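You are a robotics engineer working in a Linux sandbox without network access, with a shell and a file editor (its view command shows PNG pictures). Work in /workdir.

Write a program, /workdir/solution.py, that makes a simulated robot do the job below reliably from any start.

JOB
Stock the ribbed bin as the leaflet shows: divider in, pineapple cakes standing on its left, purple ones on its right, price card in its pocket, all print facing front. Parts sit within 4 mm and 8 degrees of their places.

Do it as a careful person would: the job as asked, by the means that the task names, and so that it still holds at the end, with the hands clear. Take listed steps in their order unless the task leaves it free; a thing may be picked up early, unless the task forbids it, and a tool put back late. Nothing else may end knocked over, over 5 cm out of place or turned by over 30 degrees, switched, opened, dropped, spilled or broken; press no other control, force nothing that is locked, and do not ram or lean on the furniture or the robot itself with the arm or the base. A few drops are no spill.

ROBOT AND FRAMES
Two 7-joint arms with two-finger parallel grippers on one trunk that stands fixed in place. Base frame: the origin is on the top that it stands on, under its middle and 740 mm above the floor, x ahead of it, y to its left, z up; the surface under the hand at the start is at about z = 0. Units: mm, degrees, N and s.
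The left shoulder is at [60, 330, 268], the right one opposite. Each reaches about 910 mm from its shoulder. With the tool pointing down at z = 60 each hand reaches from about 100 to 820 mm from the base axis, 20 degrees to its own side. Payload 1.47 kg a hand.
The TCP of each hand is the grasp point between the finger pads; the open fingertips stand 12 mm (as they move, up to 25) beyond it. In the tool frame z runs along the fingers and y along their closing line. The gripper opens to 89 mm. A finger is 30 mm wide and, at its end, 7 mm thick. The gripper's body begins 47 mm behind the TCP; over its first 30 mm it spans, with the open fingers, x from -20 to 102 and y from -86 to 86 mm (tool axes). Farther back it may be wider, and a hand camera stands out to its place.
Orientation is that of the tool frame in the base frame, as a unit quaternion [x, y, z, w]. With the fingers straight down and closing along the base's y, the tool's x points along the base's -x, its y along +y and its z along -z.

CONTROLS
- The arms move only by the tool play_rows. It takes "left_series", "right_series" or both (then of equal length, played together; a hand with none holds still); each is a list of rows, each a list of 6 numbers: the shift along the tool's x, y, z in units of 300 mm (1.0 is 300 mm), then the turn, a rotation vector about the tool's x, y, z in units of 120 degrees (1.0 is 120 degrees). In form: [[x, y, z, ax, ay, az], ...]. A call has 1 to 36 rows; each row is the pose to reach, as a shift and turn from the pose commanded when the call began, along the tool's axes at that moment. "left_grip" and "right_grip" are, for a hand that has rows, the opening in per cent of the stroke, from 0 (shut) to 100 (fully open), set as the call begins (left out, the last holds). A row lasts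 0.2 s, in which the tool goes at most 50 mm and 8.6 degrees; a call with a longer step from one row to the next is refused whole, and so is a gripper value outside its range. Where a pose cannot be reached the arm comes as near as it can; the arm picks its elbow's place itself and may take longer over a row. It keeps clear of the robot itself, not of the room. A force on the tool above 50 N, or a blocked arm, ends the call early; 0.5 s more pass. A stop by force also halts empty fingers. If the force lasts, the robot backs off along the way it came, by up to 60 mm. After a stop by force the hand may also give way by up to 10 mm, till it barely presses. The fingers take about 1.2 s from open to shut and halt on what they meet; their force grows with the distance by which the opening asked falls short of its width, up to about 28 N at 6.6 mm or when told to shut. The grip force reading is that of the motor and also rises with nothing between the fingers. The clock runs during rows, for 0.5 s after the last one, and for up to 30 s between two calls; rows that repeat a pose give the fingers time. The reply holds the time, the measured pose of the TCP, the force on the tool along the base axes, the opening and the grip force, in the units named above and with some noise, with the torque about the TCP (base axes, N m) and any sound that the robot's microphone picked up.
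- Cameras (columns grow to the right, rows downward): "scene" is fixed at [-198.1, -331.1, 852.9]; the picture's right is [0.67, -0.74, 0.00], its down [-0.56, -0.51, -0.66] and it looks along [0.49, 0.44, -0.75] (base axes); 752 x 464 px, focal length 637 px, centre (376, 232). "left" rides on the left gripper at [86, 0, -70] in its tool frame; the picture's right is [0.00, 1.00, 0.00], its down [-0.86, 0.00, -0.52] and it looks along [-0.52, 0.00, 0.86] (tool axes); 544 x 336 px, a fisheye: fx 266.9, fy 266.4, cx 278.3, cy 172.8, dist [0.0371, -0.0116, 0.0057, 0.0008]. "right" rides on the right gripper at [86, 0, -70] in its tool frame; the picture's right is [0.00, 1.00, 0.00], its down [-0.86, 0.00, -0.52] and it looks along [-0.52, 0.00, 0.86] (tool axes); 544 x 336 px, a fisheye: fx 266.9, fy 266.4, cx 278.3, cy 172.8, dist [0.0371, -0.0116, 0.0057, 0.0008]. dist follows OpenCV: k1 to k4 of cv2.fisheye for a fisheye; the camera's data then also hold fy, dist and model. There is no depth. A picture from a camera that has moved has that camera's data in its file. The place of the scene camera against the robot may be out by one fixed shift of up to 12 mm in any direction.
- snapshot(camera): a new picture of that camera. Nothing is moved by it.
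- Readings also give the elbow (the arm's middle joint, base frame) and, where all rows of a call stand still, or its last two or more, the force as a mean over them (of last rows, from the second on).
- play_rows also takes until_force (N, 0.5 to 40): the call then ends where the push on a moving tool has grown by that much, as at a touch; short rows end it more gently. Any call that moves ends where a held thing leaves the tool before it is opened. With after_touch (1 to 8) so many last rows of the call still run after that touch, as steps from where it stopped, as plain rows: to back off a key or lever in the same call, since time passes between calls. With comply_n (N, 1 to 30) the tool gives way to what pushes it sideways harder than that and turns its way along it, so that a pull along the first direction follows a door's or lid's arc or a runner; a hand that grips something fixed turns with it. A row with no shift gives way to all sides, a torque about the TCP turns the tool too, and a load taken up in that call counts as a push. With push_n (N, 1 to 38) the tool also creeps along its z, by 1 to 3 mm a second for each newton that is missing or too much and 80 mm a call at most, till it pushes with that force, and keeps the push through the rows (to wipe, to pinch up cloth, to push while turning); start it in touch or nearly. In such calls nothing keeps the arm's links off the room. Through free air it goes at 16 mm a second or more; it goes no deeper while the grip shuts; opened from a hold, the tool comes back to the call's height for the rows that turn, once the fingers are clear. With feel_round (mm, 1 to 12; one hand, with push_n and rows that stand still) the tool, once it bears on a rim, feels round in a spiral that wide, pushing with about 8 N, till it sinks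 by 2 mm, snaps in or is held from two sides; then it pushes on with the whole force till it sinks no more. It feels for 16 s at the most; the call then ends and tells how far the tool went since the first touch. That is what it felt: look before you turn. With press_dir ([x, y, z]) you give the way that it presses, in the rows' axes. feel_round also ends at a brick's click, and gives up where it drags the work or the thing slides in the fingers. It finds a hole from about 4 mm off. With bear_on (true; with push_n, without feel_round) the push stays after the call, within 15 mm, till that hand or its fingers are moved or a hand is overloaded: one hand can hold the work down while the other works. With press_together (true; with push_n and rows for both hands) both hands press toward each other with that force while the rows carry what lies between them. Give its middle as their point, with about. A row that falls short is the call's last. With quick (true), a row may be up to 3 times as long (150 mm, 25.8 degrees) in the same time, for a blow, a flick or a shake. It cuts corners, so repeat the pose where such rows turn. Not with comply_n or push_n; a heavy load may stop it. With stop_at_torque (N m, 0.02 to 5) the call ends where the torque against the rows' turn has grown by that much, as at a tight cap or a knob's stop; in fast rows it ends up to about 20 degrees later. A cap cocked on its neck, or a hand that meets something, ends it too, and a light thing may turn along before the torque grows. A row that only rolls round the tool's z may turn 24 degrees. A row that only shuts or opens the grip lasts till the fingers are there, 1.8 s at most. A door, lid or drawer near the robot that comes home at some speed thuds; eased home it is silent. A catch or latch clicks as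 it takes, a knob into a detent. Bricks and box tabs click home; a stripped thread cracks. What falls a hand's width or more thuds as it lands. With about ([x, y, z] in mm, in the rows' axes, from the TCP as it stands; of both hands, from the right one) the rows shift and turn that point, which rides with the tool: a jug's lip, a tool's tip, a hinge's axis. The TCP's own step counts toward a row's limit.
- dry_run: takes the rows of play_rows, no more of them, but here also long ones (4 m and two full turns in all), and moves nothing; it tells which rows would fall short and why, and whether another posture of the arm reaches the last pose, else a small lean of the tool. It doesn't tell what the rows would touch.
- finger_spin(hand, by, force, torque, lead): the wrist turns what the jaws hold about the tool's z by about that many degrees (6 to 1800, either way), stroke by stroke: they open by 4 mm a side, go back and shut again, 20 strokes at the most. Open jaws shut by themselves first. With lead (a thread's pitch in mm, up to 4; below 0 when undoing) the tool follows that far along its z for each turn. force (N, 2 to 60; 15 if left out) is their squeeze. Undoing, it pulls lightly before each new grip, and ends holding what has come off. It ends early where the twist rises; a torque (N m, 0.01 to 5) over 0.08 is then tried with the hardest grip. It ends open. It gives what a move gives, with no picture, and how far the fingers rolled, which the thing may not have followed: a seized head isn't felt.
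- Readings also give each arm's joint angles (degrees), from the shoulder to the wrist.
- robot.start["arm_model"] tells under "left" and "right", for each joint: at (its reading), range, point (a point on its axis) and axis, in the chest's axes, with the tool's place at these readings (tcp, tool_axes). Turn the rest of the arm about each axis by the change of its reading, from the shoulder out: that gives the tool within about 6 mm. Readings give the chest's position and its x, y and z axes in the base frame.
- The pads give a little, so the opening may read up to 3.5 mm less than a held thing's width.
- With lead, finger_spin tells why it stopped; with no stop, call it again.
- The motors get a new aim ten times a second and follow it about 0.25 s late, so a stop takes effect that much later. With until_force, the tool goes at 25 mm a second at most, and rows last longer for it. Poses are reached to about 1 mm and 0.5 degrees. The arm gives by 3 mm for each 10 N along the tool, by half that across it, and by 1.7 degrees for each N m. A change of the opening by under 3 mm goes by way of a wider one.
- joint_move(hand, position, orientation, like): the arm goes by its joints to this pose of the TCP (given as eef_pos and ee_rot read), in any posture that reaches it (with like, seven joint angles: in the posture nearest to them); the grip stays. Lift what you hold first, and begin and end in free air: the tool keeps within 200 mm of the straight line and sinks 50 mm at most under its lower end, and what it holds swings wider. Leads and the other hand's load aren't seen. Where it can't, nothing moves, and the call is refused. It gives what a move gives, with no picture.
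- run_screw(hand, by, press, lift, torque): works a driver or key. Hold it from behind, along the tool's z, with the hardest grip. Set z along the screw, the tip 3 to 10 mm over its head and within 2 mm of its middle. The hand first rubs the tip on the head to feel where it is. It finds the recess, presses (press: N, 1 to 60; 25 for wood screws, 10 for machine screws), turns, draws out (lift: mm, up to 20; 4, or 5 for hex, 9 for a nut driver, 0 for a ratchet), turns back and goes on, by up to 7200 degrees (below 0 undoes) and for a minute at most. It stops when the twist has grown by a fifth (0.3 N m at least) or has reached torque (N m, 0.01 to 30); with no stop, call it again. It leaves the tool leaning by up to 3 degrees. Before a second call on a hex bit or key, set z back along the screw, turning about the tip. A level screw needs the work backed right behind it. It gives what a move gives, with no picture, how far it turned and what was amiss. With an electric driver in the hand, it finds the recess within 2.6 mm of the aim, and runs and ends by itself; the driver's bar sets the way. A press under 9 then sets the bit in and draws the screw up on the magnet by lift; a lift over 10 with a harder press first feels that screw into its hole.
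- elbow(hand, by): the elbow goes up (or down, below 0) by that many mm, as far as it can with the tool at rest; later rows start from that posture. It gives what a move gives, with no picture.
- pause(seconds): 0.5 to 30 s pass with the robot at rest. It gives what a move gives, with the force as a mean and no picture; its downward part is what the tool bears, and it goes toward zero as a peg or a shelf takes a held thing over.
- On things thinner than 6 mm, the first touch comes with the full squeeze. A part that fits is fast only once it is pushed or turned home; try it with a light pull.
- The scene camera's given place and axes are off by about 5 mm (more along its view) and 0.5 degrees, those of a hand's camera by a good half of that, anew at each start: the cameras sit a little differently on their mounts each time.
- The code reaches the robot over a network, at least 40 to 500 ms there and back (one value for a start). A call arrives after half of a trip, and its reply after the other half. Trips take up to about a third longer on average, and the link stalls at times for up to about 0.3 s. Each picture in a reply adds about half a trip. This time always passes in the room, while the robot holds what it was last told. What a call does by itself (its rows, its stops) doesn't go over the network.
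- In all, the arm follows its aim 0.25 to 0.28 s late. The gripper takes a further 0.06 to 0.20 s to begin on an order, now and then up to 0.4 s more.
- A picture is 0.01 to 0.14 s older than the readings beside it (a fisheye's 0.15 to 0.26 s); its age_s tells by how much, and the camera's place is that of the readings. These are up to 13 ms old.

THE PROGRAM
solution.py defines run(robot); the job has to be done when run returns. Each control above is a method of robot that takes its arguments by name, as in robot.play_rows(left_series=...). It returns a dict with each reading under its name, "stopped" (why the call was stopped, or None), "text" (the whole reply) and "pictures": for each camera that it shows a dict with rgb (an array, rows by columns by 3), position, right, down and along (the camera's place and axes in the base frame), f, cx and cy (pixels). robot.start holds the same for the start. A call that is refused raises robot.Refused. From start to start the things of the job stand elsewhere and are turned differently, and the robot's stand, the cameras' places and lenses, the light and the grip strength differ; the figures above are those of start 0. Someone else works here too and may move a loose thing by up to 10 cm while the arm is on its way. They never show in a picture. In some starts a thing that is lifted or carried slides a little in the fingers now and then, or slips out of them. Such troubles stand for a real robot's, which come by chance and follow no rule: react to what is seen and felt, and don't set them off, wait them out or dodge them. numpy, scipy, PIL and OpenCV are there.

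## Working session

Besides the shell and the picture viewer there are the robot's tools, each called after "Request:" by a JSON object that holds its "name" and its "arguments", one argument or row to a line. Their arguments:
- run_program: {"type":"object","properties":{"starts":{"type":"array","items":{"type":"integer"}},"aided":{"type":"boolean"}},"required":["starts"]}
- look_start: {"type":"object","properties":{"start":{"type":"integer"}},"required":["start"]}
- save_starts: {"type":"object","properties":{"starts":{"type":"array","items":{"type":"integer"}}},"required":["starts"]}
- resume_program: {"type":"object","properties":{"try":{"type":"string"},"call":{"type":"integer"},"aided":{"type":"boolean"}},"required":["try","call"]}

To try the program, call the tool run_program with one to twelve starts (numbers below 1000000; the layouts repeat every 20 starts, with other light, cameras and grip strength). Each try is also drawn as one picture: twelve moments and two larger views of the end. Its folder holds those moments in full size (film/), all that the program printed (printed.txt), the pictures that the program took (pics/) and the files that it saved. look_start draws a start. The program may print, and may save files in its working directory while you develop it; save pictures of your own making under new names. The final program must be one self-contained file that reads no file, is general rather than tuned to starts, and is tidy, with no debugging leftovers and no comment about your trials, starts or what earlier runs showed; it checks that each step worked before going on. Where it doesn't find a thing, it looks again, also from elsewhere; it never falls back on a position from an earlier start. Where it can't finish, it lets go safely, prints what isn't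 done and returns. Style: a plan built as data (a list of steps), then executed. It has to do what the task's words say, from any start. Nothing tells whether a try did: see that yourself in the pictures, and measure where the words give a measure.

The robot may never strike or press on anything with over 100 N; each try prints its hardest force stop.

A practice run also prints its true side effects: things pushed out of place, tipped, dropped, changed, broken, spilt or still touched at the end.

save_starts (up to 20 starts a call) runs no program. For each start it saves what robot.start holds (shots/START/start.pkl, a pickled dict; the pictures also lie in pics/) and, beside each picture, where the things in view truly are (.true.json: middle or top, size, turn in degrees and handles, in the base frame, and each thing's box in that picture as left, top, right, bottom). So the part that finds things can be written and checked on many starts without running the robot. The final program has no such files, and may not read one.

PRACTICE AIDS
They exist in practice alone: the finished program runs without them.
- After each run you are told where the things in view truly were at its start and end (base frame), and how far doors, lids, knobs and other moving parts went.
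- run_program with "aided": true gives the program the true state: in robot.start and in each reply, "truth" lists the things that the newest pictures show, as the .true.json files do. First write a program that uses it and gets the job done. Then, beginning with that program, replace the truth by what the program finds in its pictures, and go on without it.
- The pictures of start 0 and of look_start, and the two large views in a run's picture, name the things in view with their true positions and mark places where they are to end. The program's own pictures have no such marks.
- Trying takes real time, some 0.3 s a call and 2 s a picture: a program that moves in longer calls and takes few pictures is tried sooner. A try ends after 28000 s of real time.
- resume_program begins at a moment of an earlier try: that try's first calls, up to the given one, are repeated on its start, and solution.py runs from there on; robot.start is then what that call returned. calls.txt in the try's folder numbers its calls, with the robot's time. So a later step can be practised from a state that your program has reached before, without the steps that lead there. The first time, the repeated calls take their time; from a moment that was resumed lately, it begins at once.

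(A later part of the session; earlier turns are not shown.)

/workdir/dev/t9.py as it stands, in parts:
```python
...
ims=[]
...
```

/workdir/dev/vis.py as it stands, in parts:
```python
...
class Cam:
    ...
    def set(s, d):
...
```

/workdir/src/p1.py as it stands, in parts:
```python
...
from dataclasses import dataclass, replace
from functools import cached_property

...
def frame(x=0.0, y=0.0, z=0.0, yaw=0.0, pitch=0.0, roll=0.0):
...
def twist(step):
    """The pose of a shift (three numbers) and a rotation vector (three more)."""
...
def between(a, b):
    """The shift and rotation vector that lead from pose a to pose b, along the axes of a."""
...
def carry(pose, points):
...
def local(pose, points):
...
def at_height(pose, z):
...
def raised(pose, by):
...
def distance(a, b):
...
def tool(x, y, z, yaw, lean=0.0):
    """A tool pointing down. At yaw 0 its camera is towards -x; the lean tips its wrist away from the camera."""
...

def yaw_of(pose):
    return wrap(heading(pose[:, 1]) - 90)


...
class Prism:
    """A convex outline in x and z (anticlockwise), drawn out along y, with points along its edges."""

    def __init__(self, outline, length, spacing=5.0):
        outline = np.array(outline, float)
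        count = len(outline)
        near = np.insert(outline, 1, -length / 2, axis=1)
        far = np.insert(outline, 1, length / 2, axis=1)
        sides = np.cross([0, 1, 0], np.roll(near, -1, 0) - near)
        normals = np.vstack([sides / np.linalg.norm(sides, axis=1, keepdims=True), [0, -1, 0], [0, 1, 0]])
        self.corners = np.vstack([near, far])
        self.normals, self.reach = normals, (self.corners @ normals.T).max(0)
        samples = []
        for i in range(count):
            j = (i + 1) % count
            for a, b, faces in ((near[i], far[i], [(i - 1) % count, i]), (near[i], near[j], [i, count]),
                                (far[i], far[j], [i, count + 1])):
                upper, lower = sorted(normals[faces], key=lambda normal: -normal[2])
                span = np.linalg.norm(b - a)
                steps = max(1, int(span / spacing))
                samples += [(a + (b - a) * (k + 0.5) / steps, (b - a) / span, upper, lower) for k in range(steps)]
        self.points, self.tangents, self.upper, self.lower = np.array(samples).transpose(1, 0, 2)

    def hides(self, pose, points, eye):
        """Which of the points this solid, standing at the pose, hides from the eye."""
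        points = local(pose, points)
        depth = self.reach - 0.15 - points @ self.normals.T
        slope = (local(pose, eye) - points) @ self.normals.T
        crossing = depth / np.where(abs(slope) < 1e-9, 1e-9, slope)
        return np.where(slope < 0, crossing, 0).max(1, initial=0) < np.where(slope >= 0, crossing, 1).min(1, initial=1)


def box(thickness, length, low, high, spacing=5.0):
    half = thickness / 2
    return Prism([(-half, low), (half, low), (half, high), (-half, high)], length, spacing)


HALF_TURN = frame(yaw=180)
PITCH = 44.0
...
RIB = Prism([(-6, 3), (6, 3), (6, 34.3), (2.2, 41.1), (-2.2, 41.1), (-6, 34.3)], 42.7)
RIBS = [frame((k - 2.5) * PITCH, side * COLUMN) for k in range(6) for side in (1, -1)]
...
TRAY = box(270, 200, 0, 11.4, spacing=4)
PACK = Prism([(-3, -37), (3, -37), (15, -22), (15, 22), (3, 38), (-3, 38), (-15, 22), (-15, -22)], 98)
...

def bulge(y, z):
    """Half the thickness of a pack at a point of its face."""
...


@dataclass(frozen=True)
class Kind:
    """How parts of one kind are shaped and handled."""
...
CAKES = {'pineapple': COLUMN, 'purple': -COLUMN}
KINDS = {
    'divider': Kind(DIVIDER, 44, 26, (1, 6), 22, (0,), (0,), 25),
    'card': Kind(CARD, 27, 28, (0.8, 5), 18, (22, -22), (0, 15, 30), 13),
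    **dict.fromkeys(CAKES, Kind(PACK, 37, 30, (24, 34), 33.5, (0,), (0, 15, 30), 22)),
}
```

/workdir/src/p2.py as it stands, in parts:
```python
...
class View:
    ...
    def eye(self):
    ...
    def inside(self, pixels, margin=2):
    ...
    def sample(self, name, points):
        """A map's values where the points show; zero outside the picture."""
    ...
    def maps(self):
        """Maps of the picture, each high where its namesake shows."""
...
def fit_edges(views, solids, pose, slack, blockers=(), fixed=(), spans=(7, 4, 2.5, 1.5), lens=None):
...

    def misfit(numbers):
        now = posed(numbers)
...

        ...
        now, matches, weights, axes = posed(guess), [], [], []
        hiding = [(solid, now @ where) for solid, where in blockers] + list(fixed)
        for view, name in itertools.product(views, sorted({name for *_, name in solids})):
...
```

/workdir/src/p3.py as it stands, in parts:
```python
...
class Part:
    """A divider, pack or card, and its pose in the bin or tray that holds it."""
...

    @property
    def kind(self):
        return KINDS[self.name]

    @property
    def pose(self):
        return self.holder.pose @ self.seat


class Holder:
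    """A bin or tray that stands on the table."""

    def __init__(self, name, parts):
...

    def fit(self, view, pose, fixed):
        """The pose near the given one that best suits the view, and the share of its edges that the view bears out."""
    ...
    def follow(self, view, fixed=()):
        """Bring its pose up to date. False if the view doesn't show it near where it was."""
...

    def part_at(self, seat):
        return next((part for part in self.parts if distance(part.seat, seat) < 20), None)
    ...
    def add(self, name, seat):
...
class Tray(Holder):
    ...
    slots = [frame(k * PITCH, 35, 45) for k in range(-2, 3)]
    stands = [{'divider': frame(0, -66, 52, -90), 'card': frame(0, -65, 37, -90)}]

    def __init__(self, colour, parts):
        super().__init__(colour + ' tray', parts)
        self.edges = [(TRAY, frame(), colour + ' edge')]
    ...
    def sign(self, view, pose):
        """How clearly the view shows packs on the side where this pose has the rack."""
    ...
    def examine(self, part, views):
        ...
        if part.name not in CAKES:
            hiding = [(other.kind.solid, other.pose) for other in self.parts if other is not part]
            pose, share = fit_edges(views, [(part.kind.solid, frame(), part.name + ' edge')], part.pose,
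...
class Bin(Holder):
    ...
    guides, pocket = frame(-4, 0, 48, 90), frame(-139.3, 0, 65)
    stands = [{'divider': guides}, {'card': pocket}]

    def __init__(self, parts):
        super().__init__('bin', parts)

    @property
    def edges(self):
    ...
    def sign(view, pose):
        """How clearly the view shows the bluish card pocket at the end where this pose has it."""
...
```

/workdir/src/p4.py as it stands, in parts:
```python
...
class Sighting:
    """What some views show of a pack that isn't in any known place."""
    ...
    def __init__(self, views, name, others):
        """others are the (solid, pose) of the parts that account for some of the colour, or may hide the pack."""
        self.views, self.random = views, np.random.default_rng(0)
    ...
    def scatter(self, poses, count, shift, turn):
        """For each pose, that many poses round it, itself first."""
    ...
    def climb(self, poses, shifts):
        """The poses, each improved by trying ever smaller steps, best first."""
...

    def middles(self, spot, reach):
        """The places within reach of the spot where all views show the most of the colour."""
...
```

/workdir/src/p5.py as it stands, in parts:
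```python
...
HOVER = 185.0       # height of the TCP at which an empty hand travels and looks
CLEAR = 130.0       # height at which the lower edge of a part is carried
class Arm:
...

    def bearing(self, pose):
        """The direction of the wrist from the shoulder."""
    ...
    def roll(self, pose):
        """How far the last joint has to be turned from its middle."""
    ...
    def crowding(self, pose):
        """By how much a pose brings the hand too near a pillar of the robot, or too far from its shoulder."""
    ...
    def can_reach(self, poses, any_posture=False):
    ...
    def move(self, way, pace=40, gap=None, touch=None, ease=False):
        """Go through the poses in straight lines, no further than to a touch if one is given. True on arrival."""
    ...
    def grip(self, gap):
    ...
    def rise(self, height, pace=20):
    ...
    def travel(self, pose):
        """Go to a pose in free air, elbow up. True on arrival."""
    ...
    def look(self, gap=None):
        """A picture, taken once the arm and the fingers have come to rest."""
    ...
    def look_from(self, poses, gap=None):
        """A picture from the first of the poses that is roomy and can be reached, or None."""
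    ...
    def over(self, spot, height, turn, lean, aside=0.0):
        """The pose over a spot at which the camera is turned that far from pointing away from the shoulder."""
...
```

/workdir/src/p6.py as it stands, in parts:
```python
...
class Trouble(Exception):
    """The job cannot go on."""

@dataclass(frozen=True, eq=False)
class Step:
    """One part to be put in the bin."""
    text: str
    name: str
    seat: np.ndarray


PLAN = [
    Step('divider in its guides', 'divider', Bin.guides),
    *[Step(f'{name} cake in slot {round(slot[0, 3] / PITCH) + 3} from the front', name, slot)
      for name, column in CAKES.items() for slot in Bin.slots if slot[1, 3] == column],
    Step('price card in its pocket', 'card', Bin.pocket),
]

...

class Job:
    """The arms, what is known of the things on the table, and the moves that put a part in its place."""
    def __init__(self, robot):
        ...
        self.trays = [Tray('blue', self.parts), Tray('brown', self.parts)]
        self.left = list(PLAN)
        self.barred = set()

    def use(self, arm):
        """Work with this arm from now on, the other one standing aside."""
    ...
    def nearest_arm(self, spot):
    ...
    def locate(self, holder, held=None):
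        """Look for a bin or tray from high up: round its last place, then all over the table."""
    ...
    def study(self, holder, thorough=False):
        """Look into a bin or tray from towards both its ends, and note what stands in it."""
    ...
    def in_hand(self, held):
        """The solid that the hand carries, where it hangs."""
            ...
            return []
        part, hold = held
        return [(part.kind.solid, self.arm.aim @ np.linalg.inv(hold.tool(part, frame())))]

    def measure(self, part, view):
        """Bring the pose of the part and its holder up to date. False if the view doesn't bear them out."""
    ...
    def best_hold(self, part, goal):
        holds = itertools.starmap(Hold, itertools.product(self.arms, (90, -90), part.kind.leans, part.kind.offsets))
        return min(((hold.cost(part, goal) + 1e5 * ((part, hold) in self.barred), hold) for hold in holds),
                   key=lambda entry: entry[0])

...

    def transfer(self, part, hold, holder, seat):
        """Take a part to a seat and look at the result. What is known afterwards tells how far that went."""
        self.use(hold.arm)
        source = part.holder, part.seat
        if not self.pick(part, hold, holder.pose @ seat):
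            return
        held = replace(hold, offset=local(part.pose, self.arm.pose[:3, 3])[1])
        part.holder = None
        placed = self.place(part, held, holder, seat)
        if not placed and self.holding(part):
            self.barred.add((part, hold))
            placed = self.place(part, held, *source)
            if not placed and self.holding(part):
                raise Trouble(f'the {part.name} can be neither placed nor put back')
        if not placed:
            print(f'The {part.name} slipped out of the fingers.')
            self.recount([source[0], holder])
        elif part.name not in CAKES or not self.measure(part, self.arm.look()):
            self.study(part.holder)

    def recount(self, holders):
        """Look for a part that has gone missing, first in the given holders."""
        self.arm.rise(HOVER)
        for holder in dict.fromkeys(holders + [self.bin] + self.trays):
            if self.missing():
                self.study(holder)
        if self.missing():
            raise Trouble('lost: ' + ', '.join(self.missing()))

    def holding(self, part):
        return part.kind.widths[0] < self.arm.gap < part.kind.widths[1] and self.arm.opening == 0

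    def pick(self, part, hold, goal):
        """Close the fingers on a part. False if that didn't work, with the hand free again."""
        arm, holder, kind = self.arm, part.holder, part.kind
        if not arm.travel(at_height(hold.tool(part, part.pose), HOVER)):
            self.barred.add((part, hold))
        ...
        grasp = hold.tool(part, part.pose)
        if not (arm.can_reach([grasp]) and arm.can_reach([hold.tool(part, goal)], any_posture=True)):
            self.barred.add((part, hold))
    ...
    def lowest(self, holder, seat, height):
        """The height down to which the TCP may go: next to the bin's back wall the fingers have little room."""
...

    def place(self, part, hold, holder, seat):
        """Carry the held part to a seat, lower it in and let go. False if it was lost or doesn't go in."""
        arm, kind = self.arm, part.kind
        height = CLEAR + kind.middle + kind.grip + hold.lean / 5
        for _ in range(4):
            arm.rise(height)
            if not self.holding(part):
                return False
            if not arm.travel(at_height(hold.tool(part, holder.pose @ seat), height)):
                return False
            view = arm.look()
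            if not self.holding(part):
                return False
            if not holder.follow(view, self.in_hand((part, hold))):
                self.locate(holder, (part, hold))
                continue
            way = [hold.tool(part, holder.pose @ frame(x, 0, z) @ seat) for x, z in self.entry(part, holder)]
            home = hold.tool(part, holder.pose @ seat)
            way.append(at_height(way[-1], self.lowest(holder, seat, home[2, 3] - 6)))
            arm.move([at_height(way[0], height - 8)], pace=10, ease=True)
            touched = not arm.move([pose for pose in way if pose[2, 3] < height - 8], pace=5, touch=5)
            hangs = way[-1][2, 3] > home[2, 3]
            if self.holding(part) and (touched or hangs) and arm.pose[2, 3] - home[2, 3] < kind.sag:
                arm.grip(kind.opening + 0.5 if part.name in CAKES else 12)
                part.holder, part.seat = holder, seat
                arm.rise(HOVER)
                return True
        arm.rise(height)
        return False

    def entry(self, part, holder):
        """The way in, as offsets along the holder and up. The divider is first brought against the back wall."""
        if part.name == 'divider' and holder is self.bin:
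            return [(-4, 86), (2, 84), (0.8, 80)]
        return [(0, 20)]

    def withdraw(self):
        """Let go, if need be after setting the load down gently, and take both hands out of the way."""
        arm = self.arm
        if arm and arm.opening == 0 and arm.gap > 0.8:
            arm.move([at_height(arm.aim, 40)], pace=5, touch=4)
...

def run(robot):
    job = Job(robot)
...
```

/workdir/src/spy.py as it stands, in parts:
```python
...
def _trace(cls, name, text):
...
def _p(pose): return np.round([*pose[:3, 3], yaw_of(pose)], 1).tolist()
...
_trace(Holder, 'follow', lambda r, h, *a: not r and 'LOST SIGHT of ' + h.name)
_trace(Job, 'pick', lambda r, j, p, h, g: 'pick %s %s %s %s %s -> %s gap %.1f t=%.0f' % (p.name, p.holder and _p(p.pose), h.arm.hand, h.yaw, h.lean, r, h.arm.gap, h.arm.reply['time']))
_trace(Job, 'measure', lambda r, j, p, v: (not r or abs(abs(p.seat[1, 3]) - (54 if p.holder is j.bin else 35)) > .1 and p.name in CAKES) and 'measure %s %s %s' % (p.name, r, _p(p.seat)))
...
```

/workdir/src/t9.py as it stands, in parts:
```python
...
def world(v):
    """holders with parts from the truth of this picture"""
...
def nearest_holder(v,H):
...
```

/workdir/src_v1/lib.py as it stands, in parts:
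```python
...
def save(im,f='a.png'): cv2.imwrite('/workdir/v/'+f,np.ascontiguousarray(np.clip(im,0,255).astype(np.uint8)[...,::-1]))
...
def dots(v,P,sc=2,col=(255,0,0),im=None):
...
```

View /workdir/v/a.png

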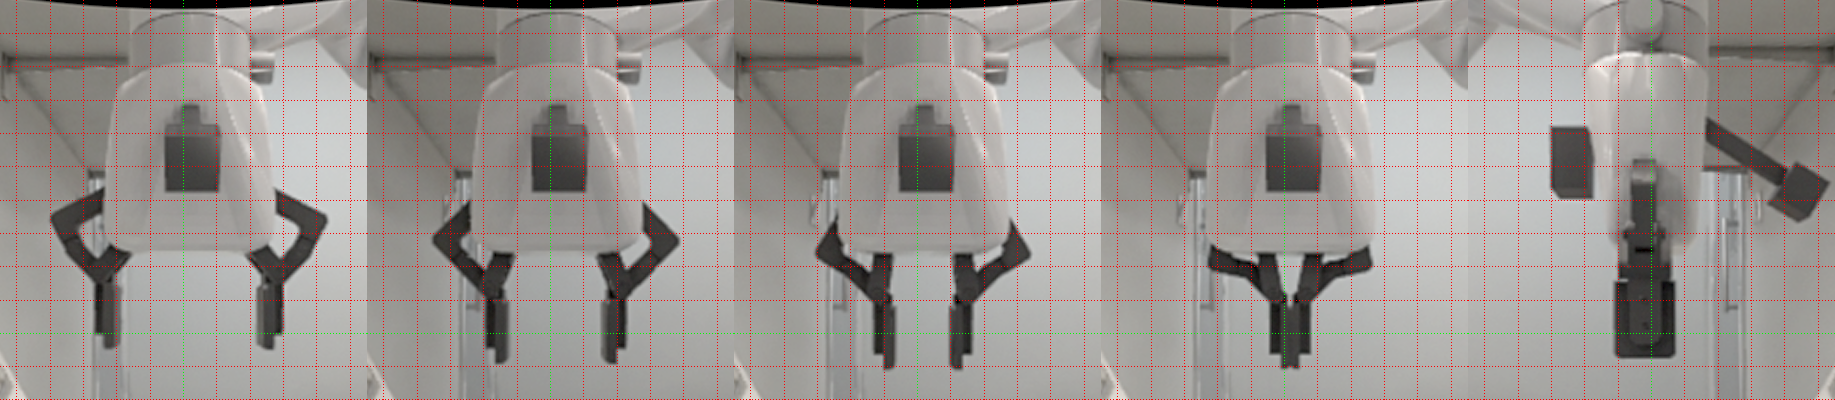

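```bash
cd /workdir/src; python - <<'EOF'
def sub(f,a,b):
    s=open(f).read(); assert s.count(a)==1,(f,a,s.count(a)); open(f,'w').write(s.replace(a,b))
# ---------------- p1
sub('p1.py',"from functools import cached_property","from functools import cache, cached_property")
sub('p1.py','''    """A convex outline in x and z (anticlockwise), drawn out along y, with points along its edges."""''','''    """A convex outline in x and z, drawn out along y, with points along its edges."""''')
sub('p1.py',"""        outline = np.array(outline, float)
""","""        outline = cv2.convexHull(np.float32(outline))[:, 0].astype(float)
""")
sub('p1.py','''def box(thickness''','''    def distance(self, pose, points):
        """About how far the nearest of the points is outside this solid; below zero if it is inside."""
        return (local(pose, points) @ self.normals.T - self.reach).max(1).min()


def clearance(these, those):
    """The room between two lists of (solid, pose); below zero where they overlap."""
    room = []
    for solids, others in ((these, those), (those, these)):
        points = np.concatenate([carry(pose, solid.points) for solid, pose in others])
        room += [solid.distance(pose, points) for solid, pose in solids]
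    return min(room)


def placed(pose, solids):
    return [(solid, pose @ where) for solid, where in solids]


def box(thickness''')
s=open('p1.py').read().replace("initial=1)\n\n\n    def distance","initial=1)\n\n    def distance"); open('p1.py','w').write(s)
sub('p1.py','''def yaw_of(pose):''','''def tilt_of(pose):
    """How far a tool is from pointing down."""
    return np.degrees(np.arccos(np.clip(-pose[2, 2], -1, 1)))


def yaw_of(pose):''')
sub('p1.py','''def bulge(y, z):''','''@cache
def hand(gap):
    """The solids of a gripper in its tool frame."""
    inner, tip = gap / 2, 25 - 13 * (gap / 89) ** 2.5
    knuckle = (49 + 0.4 * gap, -44 - 24 * (gap / 89) ** 2)
    finger = Prism([(inner, tip), (inner + 7, tip), (inner + 12, tip - 9), (inner + 12, tip - 42), (inner, tip - 42)], 32)
    link = Prism([(inner + 2, tip - 42), (inner + 12, tip - 38), knuckle, (45, -85), (30, -50)], 26, spacing=8)
    body = Prism([(-22, -47), (22, -47), (37, -160), (-37, -160)], 102, spacing=12)
    camera = Prism([(-58, -125), (-58, -81), (75, -66), (102, -64), (108, -100), (35, -130)], 38, spacing=12)
    return ([(solid, frame(yaw=yaw)) for solid in (finger, link) for yaw in (90, -90)]
            + [(solid, frame()) for solid in (body, camera, box(90, 90, -330, -160, spacing=30))])


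def bulge(y, z):''')
# ---------------- p3
sub('p3.py',"""    stands = [{'divider': frame(0, -66, 52, -90), 'card': frame(0, -65, 37, -90)}]
""","""    stands = [{'divider': frame(0, -66, 52, -90), 'card': frame(0, -65, 37, -90)}]
    ribs = [frame((k - 2.5) * PITCH, 35, 4) for k in range(6)]
    body = [(TRAY, frame(z=-2)), (box(200, 22, 0, 30), frame(0, -66))]
""")
sub('p3.py',"""    stands = [{'divider': guides}, {'card': pocket}]
""","""    stands = [{'divider': guides}, {'card': pocket}]
    ribs = RIBS
    body = [(box(258, 219, 0, 4), frame(-4)), (box(13, 219, 0, 60), frame(-138)), (box(3, 219, 0, 105), frame(125)),
            *[(box(258, 3, 0, 105), frame(-4, y)) for y in (109.5, -109.5)]]
""")
sub('p3.py',"""    def fit(self""","""    @property
    def solids(self):
        return placed(self.pose, self.body + [(RIB, rib) for rib in self.ribs]) + [part.solid for part in self.parts]

    def fit(self""")
sub('p3.py',"""        return self.holder.pose @ self.seat
""","""        return self.holder.pose @ self.seat

    @property
    def solid(self):
        return self.kind.solid, self.pose
""")
sub('p3.py',"hiding = [(other.kind.solid, other.pose) for other in self.parts if other is not part]","hiding = [other.solid for other in self.parts if other is not part]")
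sub('p2.py',"hiding = [(solid, now @ where) for solid, where in blockers] + list(fixed)","hiding = placed(now, blockers) + list(fixed)")
sub('p3.py',"""    def part_at(self, seat):""",'''    def free_seats(self):
        """The poses, facing either way, at which a pack could stand in one of its empty slots."""
        return [slot @ turn for slot in self.slots if not self.part_at(slot) for turn in (frame(), HALF_TURN)]

    def part_at(self, seat):''')
# ---------------- p4
sub('p4.py','''        """others are the (solid, pose) of the parts that account for some of the colour, or may hide the pack."""''',
'''        """others are the things that may hide the pack: (solid, pose, whether it has the pack's colour)."""''')
s=open('p4.py').read(); a=s.index("    def middles(")
s=s[:a]+'''    def find(self, middle, reach):
        """The likeliest pose of the pack within reach (along x, y and z) of the middle, and its score."""
        grid = np.stack(np.meshgrid(*[np.arange(at - far, at + far + 1, 8) for at, far in zip(middle, reach)]), -1)
        for view in self.views:
            view.maps['blob'] = cv2.blur(view.maps['evidence'], (25, 25))
        colour = sum(view.sample('blob', grid) for view in self.views)
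        middles = np.array([frame(*point) for point in grid.reshape(-1, 3)[np.argsort(-colour.ravel())[:150]]])
        poses = self.scatter(middles, 14, 0, 120).reshape(-1, 4, 4)
        poses = self.climb(poses[np.argsort(-self.score(poses))[:30]], np.geomspace(7, 3, 6))
        turns = [frame(yaw=yaw, roll=roll) for yaw in (0, 180) for roll in (0, 90, 180, 270)]
        poses = self.climb((poses[:3, None] @ turns).reshape(-1, 4, 4), np.geomspace(4, 1.5, 6))
        poses = self.climb(poses[:6], np.geomspace(2, 0.4, 12))
        return poses[0], self.score(poses[:1])[0]
'''
open('p4.py','w').write(s)
# ---------------- p6
s=open('p6.py').read()
a=s.index("@dataclass(frozen=True)\nclass Hold"); b=s.index("class Job")
s=s[:a]+'''@dataclass(frozen=True, eq=False)
class Hold:
    """One way to hold a part: the arm, and the pose of its tool in the part's frame."""
    arm: Arm
    grasp: np.ndarray

    def cost(self, source, goal):
        poses = source @ self.grasp, goal @ self.grasp
        return (5 * tilt_of(self.grasp) + max(abs(self.arm.roll(pose)) for pose in poses)
                + sum(20 * self.arm.crowding(pose) + weight * np.linalg.norm(pose[:2, 3] - self.arm.shoulder)
                      for pose, weight in zip(poses, (0.4, 0.1))))


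'''+s[b:]
s=s.replace("""        self.left = list(PLAN)
""","""        self.holders = [self.bin] + self.trays
        self.holds = {name: [Hold(arm, tool(0, offset, kind.grip + lean / 5, yaw, lean)) for arm in self.arms
                             for yaw in (90, -90) for lean in kind.leans for offset in kind.offsets]
                      for name, kind in KINDS.items()}
        self.left = list(PLAN)
""")
s=s.replace("""        part, hold = held
        return [(part.kind.solid, self.arm.aim @ np.linalg.inv(hold.tool(part, frame())))]""","""        part, hold = held
        return [(part.kind.solid, self.arm.aim @ np.linalg.inv(hold.grasp))]""")
s=s.replace("""        holds = itertools.starmap(Hold, itertools.product(self.arms, (90, -90), part.kind.leans, part.kind.offsets))
        return min(((hold.cost(part, goal) + 1e5 * ((part, hold) in self.barred), hold) for hold in holds),
                   key=lambda entry: entry[0])""","""        return min(((hold.cost(part.pose, goal) + 1e5 * ((part, hold) in self.barred), hold)
                    for hold in self.holds[part.name]), key=lambda entry: entry[0])""")
a=s.index("    def transfer"); b=s.index("    def holding")
s=s[:a]+'''    def transfer(self, part, hold, holder, seat):
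        """Take a part to a seat and look at the result. What is known afterwards tells how far that went."""
        self.use(hold.arm)
        source = part.holder, part.seat
        if not self.pick(part, hold, holder.pose @ seat):
            return
        held = replace(hold, grasp=hold.grasp.copy())
        held.grasp[1, 3] = local(part.pose, self.arm.pose[:3, 3])[1]
        part.holder = None
        if not self.place(part, held, holder, seat) and self.holding(part):
            self.barred.add((part, hold))
            if not self.place(part, held, *source) and self.holding(part):
                raise Trouble(f'the {part.name} can be neither placed nor put back')
        if part.holder is None:
            print(f'The {part.name} slipped out of the fingers.')
            self.recount([source[0], holder])
        elif part.name not in CAKES or not self.measure(part, self.arm.look()):
            self.study(part.holder)
            self.recount([])

    def recount(self, holders):
        """Get back a part that has gone missing near the hand, or look for it, first in the given holders."""
        spot = self.arm.aim[:3, 3]
        self.arm.rise(HOVER)
        for name in self.missing():
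            if name in CAKES:
                Rescue(self, name).run(spot)
        for holder in dict.fromkeys(holders + self.holders):
            if self.missing():
                self.study(holder)
        if self.missing():
            raise Trouble('lost: ' + ', '.join(self.missing()))

'''+s[b:]
s=s.replace("hold.tool(part, part.pose)","part.pose @ hold.grasp").replace("hold.tool(part, goal)","goal @ hold.grasp")
a=s.index("    def place("); b=s.index("    def entry")
s=s[:a]+'''    def place(self, part, hold, holder, seat):
        """Carry the held part to a seat, lower it in and let go. False if it was lost or doesn't go in."""
        arm, home = self.arm, holder.pose @ seat @ hold.grasp
        height = CLEAR + part.kind.middle + hold.grasp[2, 3]
        if np.linalg.norm(between(arm.aim, home)) < 25:
            above = arm.aim[2, 3] + 4
            arm.move([at_height(arm.aim, above), at_height(home, above)], pace=4, ease=True)
            if self.lower(part, hold, holder, seat, [home]):
                return True
        for _ in range(4):
            arm.rise(height)
            if not (self.holding(part) and arm.travel(at_height(holder.pose @ seat @ hold.grasp, height))):
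                return False
            view = arm.look()
            if not self.holding(part):
                return False
            if not holder.follow(view, self.in_hand((part, hold))):
                self.locate(holder, (part, hold))
                continue
            way = [holder.pose @ frame(x, 0, z) @ seat @ hold.grasp for x, z in self.entry(part, holder)]
            arm.move([at_height(way[0], height - 8)], pace=10, ease=True)
            if self.holding(part) and self.lower(part, hold, holder, seat, way):
                return True
        arm.rise(height)
        return False

    def lower(self, part, hold, holder, seat, way):
        """Lower the held part along the way, and let go if it comes to stand at about the right height."""
        arm, home = self.arm, (holder.pose @ seat @ hold.grasp)[2, 3]
        bottom = self.lowest(holder, seat, home - 8)
        way = [pose for pose in way if bottom < pose[2, 3] < arm.aim[2, 3]] + [at_height(way[-1], bottom)]
        touched = not arm.move(way, pace=5, touch=5)
        if not (self.holding(part) and (touched or part.name in CAKES) and arm.pose[2, 3] - home < part.kind.sag):
            return False
        arm.grip(part.kind.opening + 0.5 if part.name in CAKES else 12)
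        part.holder, part.seat = holder, seat
        arm.rise(HOVER)
        return True

'''+s[b:]
a=s.index("def run(robot)"); run=s[a:]; s=s[:a].rstrip()+'\n'
open('p6.py','w').write(s); open('p8.py','w').write('\n\n'+run)
sub('spy.py',"""'pick %s %s %s %s %s -> %s gap %.1f t=%.0f' % (p.name, p.holder and _p(p.pose), h.arm.hand, h.yaw, h.lean, r,""","""'pick %s %s %s %.0f %.0f -> %s gap %.1f t=%.0f' % (p.name, p.holder and _p(p.pose), h.arm.hand, yaw_of(h.grasp), tilt_of(h.grasp), r,""")
EOF
cat > p7.py <<'EOF'


# ---------------------------------------------------------------- standing a fallen pack up again

MEETING = np.array([320.0, 0.0, 260.0])     # where the hands meet, well above everything on the table


def grasps():
    """Ways to take a lying or leaning pack: (tool in the pack's frame, gap of the fingers, drawback)."""
    for turn, yaw, depth, skew, gap in itertools.product(range(0, 360, 15), (90, -90), (30, 41), (0, 15, -15, 30, -30), (38, 56)):
        grasp = frame(roll=turn) @ tool(0, 0, depth - 12, yaw) @ frame(roll=skew) @ frame(z=-12)
        yield grasp, gap, abs(skew) * 0.6 + (depth - 30) + (56 - gap) * 0.4
    for face, yaw, offset, lean, depth, skew in itertools.product((90, -90), (90, -90), (0, 13, -13, 26, -26),
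                                                                  (0, 20, -20), (7, 11), (0, 12, -12, 24, -24)):
        grasp = (frame(y=offset, pitch=face) @ tool(0, 0, 0, yaw, lean) @ frame(roll=skew)
                 @ frame(z=37 * abs(np.sin(np.radians(skew))) - depth))
        yield grasp, 88, abs(skew) + abs(lean) * 0.4 + 2 * (depth - 7) + 12 - 0.2 * offset * grasp[1, 0]


def upright(grasp):
    """Whether a pack held like this can be stood in a rack."""
    return abs(grasp[0, 1]) > 0.9 and tilt_of(grasp) < (35 if grasp[2, 0] > 0 else 18)


def pointing(down, across):
    """The axes of a frame that has its -z along one direction and its y along another."""
    z = -down / np.linalg.norm(down)
    x = np.cross(across, z) / np.linalg.norm(np.cross(across, z))
    pose = np.eye(4)
    pose[:3, :3] = np.stack([x, np.cross(z, x), z], 1)
    return pose


class Rescue:
    """Gets a pack that has slipped out of the fingers to stand in a slot again."""

    def __init__(self, job, name):
        self.job, self.part, self.tried = job, Part(name, None, frame()), []

    def run(self, spot):
        job, missing = self.job, len(self.job.missing())
        for _ in range(7):
            pose, holder = self.find(spot)
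            spot = pose[:3, 3]
            if holder is None and self.take(pose):
                holder = self.stand_up()
                spot = job.arm.aim[:3, 3]
            if holder:
                job.study(holder)
                if len(job.missing()) < missing:
                    return
        raise Trouble(f'the fallen {self.part.name} cake cannot be stood up')

    def sighting(self, views):
        others = [(*part.solid, part.name == self.part.name) for holder in self.job.holders for part in holder.parts]
        ribs = [(RIB, holder.pose @ rib, False) for holder in self.job.holders for rib in holder.ribs]
        return Sighting(views, self.part.name, others + ribs)

    def find(self, spot):
        """The pose of the pack, looked for round the spot first, and the holder if it stands in a slot of one."""
        job = self.job
        spots = [spot[:2]] + sorted((np.array([x, y]) for x in (230, 430) for y in range(-380, 600, 190)),
                                    key=lambda other: np.linalg.norm(other - spot[:2]))
        for _ in range(len(spots) + 3):
            spot = spots.pop(0)
            if job.arm.crowding(job.arm.over(spot, 0, 0, 0)) > 0 or np.linalg.norm(spot - job.arm.shoulder) > 560:
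                job.use(job.nearest_arm(spot))
            views = self.look_round(spot)
            if len(views) > 1:
                sighting = self.sighting(views)
                pose, score = sighting.find((*spot, 55), (130, 130, 48))
                if score > 600 and np.linalg.norm(pose[:2, 3] - spot) < 50:
                    return pose, self.slotted(sighting, pose, score)
                if score > 400 and np.linalg.norm(pose[:2, 3] - spot) >= 50:
                    spots.insert(0, pose[:2, 3])
            if not spots:
                break
        raise Trouble(f'the fallen {self.part.name} cake is not to be seen')

    def look_round(self, spot):
        arm, views = self.job.arm, []
        for turn, lean, aside in ((-95, 0, 0), (0, 0, 0), (0, 25, 70), (95, 0, 0)):
            poses = [arm.over(spot, HOVER, turn, lean) @ frame(x=x, y=y) for x, y in ((-aside, 0), (0, 60), (0, -60))]
            view = arm.look_from([at_height(pose, HOVER) for pose in poses], gap=88)
            views += [view] if view else []
        for holder, view in itertools.product(self.job.holders, views):
            if np.linalg.norm(holder.pose[:2, 3] - spot) < 170:
                holder.follow(view)
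        return views

    def slotted(self, sighting, pose, score):
        """The holder in one of whose slots the pack stands upright, or None."""
        for holder in self.job.holders:
            seats = [holder.pose @ seat @ frame(y=y) for seat in holder.free_seats() for y in range(-10, 11, 2)]
            seats = [seat for seat in seats if distance(seat, pose) < 12]
            if seats and sighting.score(np.array(seats)).max() > 0.85 * score:
                return holder
        return None

    def surroundings(self):
        """Everything that the hand should keep off. The leaflet leans back behind the trays, with a wall behind it."""
        x, y = np.mean([tray.pose[:2, 3] for tray in self.job.trays], 0)
        leaflet = Prism([(145, 0), (290, 265), (340, 0)], 450, spacing=15)
        room = [(box(3000, 3000, -100, 0, spacing=999), frame()), (box(100, 3000, 0, 900, spacing=999), frame(x + 400))]
        return room + [(leaflet, frame(x, y))] + [solid for holder in self.job.holders for solid in holder.solids]

    def choices(self, pose):
        """Ways to take the pack where it lies, best first: (arm, tool, gap)."""
        things = [(solid, where) for solid, where in self.surroundings() if solid.distance(where, [pose[:3, 3]]) < 250]
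        options = []
        for (grasp, gap, drawback), arm in itertools.product(grasps(), self.job.arms):
            at = pose @ grasp
            if tilt_of(at) < 55:
                repeats = sum(np.linalg.norm(between(at, other)) < 15 for other in self.tried)
                cost = (drawback + tilt_of(at) ** 2 / 80 + 3 * arm.crowding(at) + max(abs(arm.roll(at)) - 110, 0)
                        + np.linalg.norm(at[:2, 3] - arm.shoulder) / 20 + 40 * repeats)
                options.append((cost, arm, at, gap))
        ranked = []
        for cost, arm, at, gap in sorted(options, key=lambda option: option[0]):
            if len(ranked) > 5 and cost > ranked[5][0]:
                break
            room = min(clearance(placed(at, hand(gap)), things), clearance(placed(at, hand(gap)), [(PACK, pose)]) + 1)
            ranked = sorted(ranked + [(cost + 2 * max(4 - room, 0) ** 2, room, arm, at, gap)], key=lambda option: option[0])
        return ranked[:6]

    def take(self, pose):
        """Pick the pack up from where it lies. True if it hangs in the hand."""
        for _, room, arm, at, gap in self.choices(pose):
            self.tried.append(at)
            before = at @ frame(z=-70)
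            self.job.use(arm)
            if not (arm.travel(at_height(before, max(HOVER + 15, before[2, 3]))) and arm.can_reach([before, at])):
                continue
            arm.move([before], pace=25, gap=gap, touch=5)
            arm.move([at], pace=4, touch=5)
            if distance(arm.pose, at) < 9:
                arm.grip(0)
                arm.move([raised(arm.aim, 15)] * 5, pace=5)
                if arm.gap > 15 and np.linalg.norm(arm.force) < 3:
                    arm.rise(HOVER + 35)
                    return arm.gap > 15
                arm.move([raised(arm.aim, -15)], pace=5, touch=5)
                arm.grip(gap)
            arm.move([arm.aim @ frame(z=-40)], pace=15)
            arm.rise(HOVER + 15)
            return False
        return False

    def stand_up(self):
        """Pass the pack from hand to hand until one has it from above, and stand it in a rack. Returns that tray."""
        job, grasp = self.job, self.inspect()
        for _ in range(4):
            if grasp is None or upright(grasp):
                break
            grasp = self.hand_over(grasp)
        if grasp is not None and upright(grasp):
            hold, things = Hold(job.arm, grasp), self.surroundings()

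            def cost(place):
                pose = place[0].pose @ place[1]
                return hold.cost(pose, pose) + 50 * max(1 - clearance(placed(pose @ grasp, hand(34)), things), 0)

            for tray, seat in sorted(((tray, seat) for tray in job.trays for seat in tray.free_seats()), key=cost)[:3]:
                if job.holding(self.part) and job.place(self.part, hold, tray, seat):
                    return tray
        if job.arm.gap > 15:
            raise Trouble(f'the fallen {self.part.name} cake cannot be turned upright')
        return None

    def partner(self):
        return next(arm for arm in self.job.arms if arm is not self.job.arm)

    def inspect(self):
        """Show the held pack to both cameras. Returns the pose of the tool in the pack's frame, or None if it's lost."""
        arm, other = self.job.arm, self.partner()
        if not arm.travel(frame(*MEETING, roll=-70 * arm.side) @ tool(0, 0, 0, 180) @ frame(z=-20)):
            return None
        views = [other.look_from([frame(*MEETING, roll=-tilt * other.side) @ tool(0, 0, 130, 180)], gap=88)
                 for tilt in (30, 75)]
        views = [view for view in views if view] + [arm.look()]
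        other.travel(other.rest)
        if arm.gap < 15:
            return None
        pose, _ = self.sighting(views).find(MEETING, (40, 40, 40))
        grasp = np.linalg.inv(pose) @ arm.pose
        if arm.gap < 35:
            # The fingers lie flat on its faces.
            turn = np.degrees(np.arctan2(grasp[1, 2], -grasp[2, 2]))
            grasp = frame(0, *grasp[1:3, 3], roll=turn) @ tool(0, 0, 0, -90 * np.sign(grasp[0, 1]))
        return grasp

    def hand_over(self, given):
        """The other hand takes the pack by its faces, as nearly from its top as there is room for. Returns that grasp."""
        giver, taker = self.job.arm, self.partner()
        in_the_way = placed(given, hand(round(giver.gap))) + placed(given, hand(min(round(giver.gap) + 14, 88)))
        options = []
        for turn, yaw, offset in itertools.product(range(-180, 180, 15), (90, -90), (0, 10, -10, 18, -18)):
            grasp = frame(roll=turn) @ tool(0, offset, 30, yaw)
            if -0.87 < grasp[:3, 2] @ given[:3, 2] < 0.3:
                room = clearance(placed(grasp, hand(52)) + placed(grasp, hand(30)), in_the_way)
                if room > 3:
                    cost = abs(turn) + abs(offset) if upright(grasp) else 300 + abs(abs(turn) - 130) + abs(offset)
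                    options.append((cost - 3 * min(room, 10), grasp))
        for (_, grasp), yaw in itertools.product(sorted(options, key=lambda option: option[0])[:6], (0, 25, -25)):
            ways = given[:3, 2], grasp[:3, 2]
            pose = frame(*MEETING, yaw) @ np.linalg.inv(pointing(ways[0] + ways[1], giver.side * (ways[1] - ways[0])))
            ready = pose @ grasp @ frame(z=-100)
            if (giver.can_reach([pose @ given], any_posture=True) and giver.travel(pose @ given) and taker.travel(ready)
                    and taker.can_reach([pose @ grasp]) and giver.can_reach([pose @ given @ frame(z=-70)])):
                taker.grip(52)
                taker.move([pose @ grasp], pace=5, touch=6)
                if giver.gap > 15 and distance(taker.pose, pose @ grasp) < 8:
                    taker.grip(0)
                    if 20 < taker.gap < 38:
                        giver.grip(min(giver.gap + 14, 88))
                        giver.move([pose @ given @ frame(z=-70)], pace=12)
                        self.job.use(taker)
                        return grasp if taker.gap > 15 else None
                    taker.grip(52)
                taker.move([ready], pace=12)
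            taker.travel(taker.rest)
            if giver.gap < 15:
                break
        return None
EOF
python - <<'EOF'
def sub(f,a,b):
    s=open(f).read(); assert s.count(a)==1,(f,a,s.count(a)); open(f,'w').write(s.replace(a,b))
sub('p5.py',"""    def bearing(self""","""    @property
    def force(self):
        return np.array(self.reply[self.hand + '_wrist_force'])

    def bearing(self""")
EOF
cat >> spy.py <<'EOF'
def _q(P): return '%s n%s top%s' % (P[:3, 3].round().astype(int).tolist(), P[:3, 0].round(2).tolist(), P[:3, 2].round(2).tolist())
def _g(G): return 'None' if G is None else 'at%s z%s y%s x%s' % (G[:3, 3].round().astype(int).tolist(), *[G[:3, i].round(2).tolist() for i in (2, 1, 0)])
_trace(Sighting, 'find', lambda r, s, *a: 'sight %d views %s score %.0f' % (len(s.views), _q(r[0]), r[1]))
_trace(Rescue, 'slotted', lambda r, *a: r and 'slotted in ' + r.name)
_trace(Rescue, 'choices', lambda r, s, P: 'choice cost %.0f room %.1f %s gap %d tilt %.0f %s' % (*r[0][:2], r[0][2].hand, r[0][4], tilt_of(r[0][3]), _g(np.linalg.inv(P) @ r[0][3])))
_trace(Rescue, 'take', lambda r, s, P: 'take %s gap %.1f t=%.0f' % (r, s.job.arm.gap, s.job.arm.reply['time']))
_trace(Rescue, 'inspect', lambda r, s: 'inspect ' + _g(r))
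_trace(Rescue, 'hand_over', lambda r, s, g: 'handed %s gap %.1f' % (_g(r), s.job.arm.gap))
_trace(Rescue, 'stand_up', lambda r, s: 'stood in %s t=%.0f' % (r and r.name, s.job.arm.reply['time']))
EOF
cat > drop.py <<'EOF'


# ================================================================ development only: let packs fall on purpose
_place, _dropped = Job.place, set()
def _dropping(job, part, hold, holder, seat):
    arm, key = job.arm, len(job.left)
    rng = np.random.default_rng([key, int(abs(arm.robot.start['right_wrist_force'][0]) * 100), int(job.bin.pose[0, 3] * 10)])
    if part.name in CAKES and holder is job.bin and key not in _dropped and rng.random() < DROP_RATE:
        _dropped.add(key)
        height = CLEAR + part.kind.middle + hold.grasp[2, 3]; arm.rise(height)
        a, b = arm.aim, at_height(holder.pose @ seat @ hold.grasp, height)
        f = float(np.clip(rng.uniform(-.35, 1.2), 0, 1))
        ya = arm.bearing(a) - arm.roll(a) - 180; yb = arm.bearing(b) - arm.roll(b) - 180
        p = frame(*(a[:3, 3] * (1 - f) + b[:3, 3] * f), f * (yb - ya)) @ frame(*-a[:3, 3]) @ a
        p = p @ twist([0, rng.choice([-1, 1]) * rng.uniform(4, 14), 0, rng.normal() * 5, rng.normal() * 3, rng.normal() * 3])
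        if arm.travel(p):
            arm.move([arm.aim] * 4, gap=50); arm.grip(0); print('    DROP at f=%.2f' % f, _p(p)); return False
    return _place(job, part, hold, holder, seat)
Job.place = _dropping
DROP_RATE = 0.5
EOF
./build.sh drop.py spy.py; cat > t22.py <<'EOF'
exec(open('/workdir/src/t9.py').read().split("if __name__")[0])
V=views('018_start402'); ims=[]
for v in [v for v in V if 'study' in v.tag][0:3:2]+[v for v in V if v.k>206][2:3]+[V[1]]:
    H,parts,held=world(v); h=nearest_holder(v,H); h=h if v is not V[1] else H['bin']
    ims.append(dots(v,np.concatenate([carry(w,s.points) for s,w in placed(h.pose,h.body+[(RIB,r) for r in h.ribs[:3]])]),1.5))
save(grid(ims,2))
EOF
python t22.py
```

```text
1497 /workdir/solution.py
```

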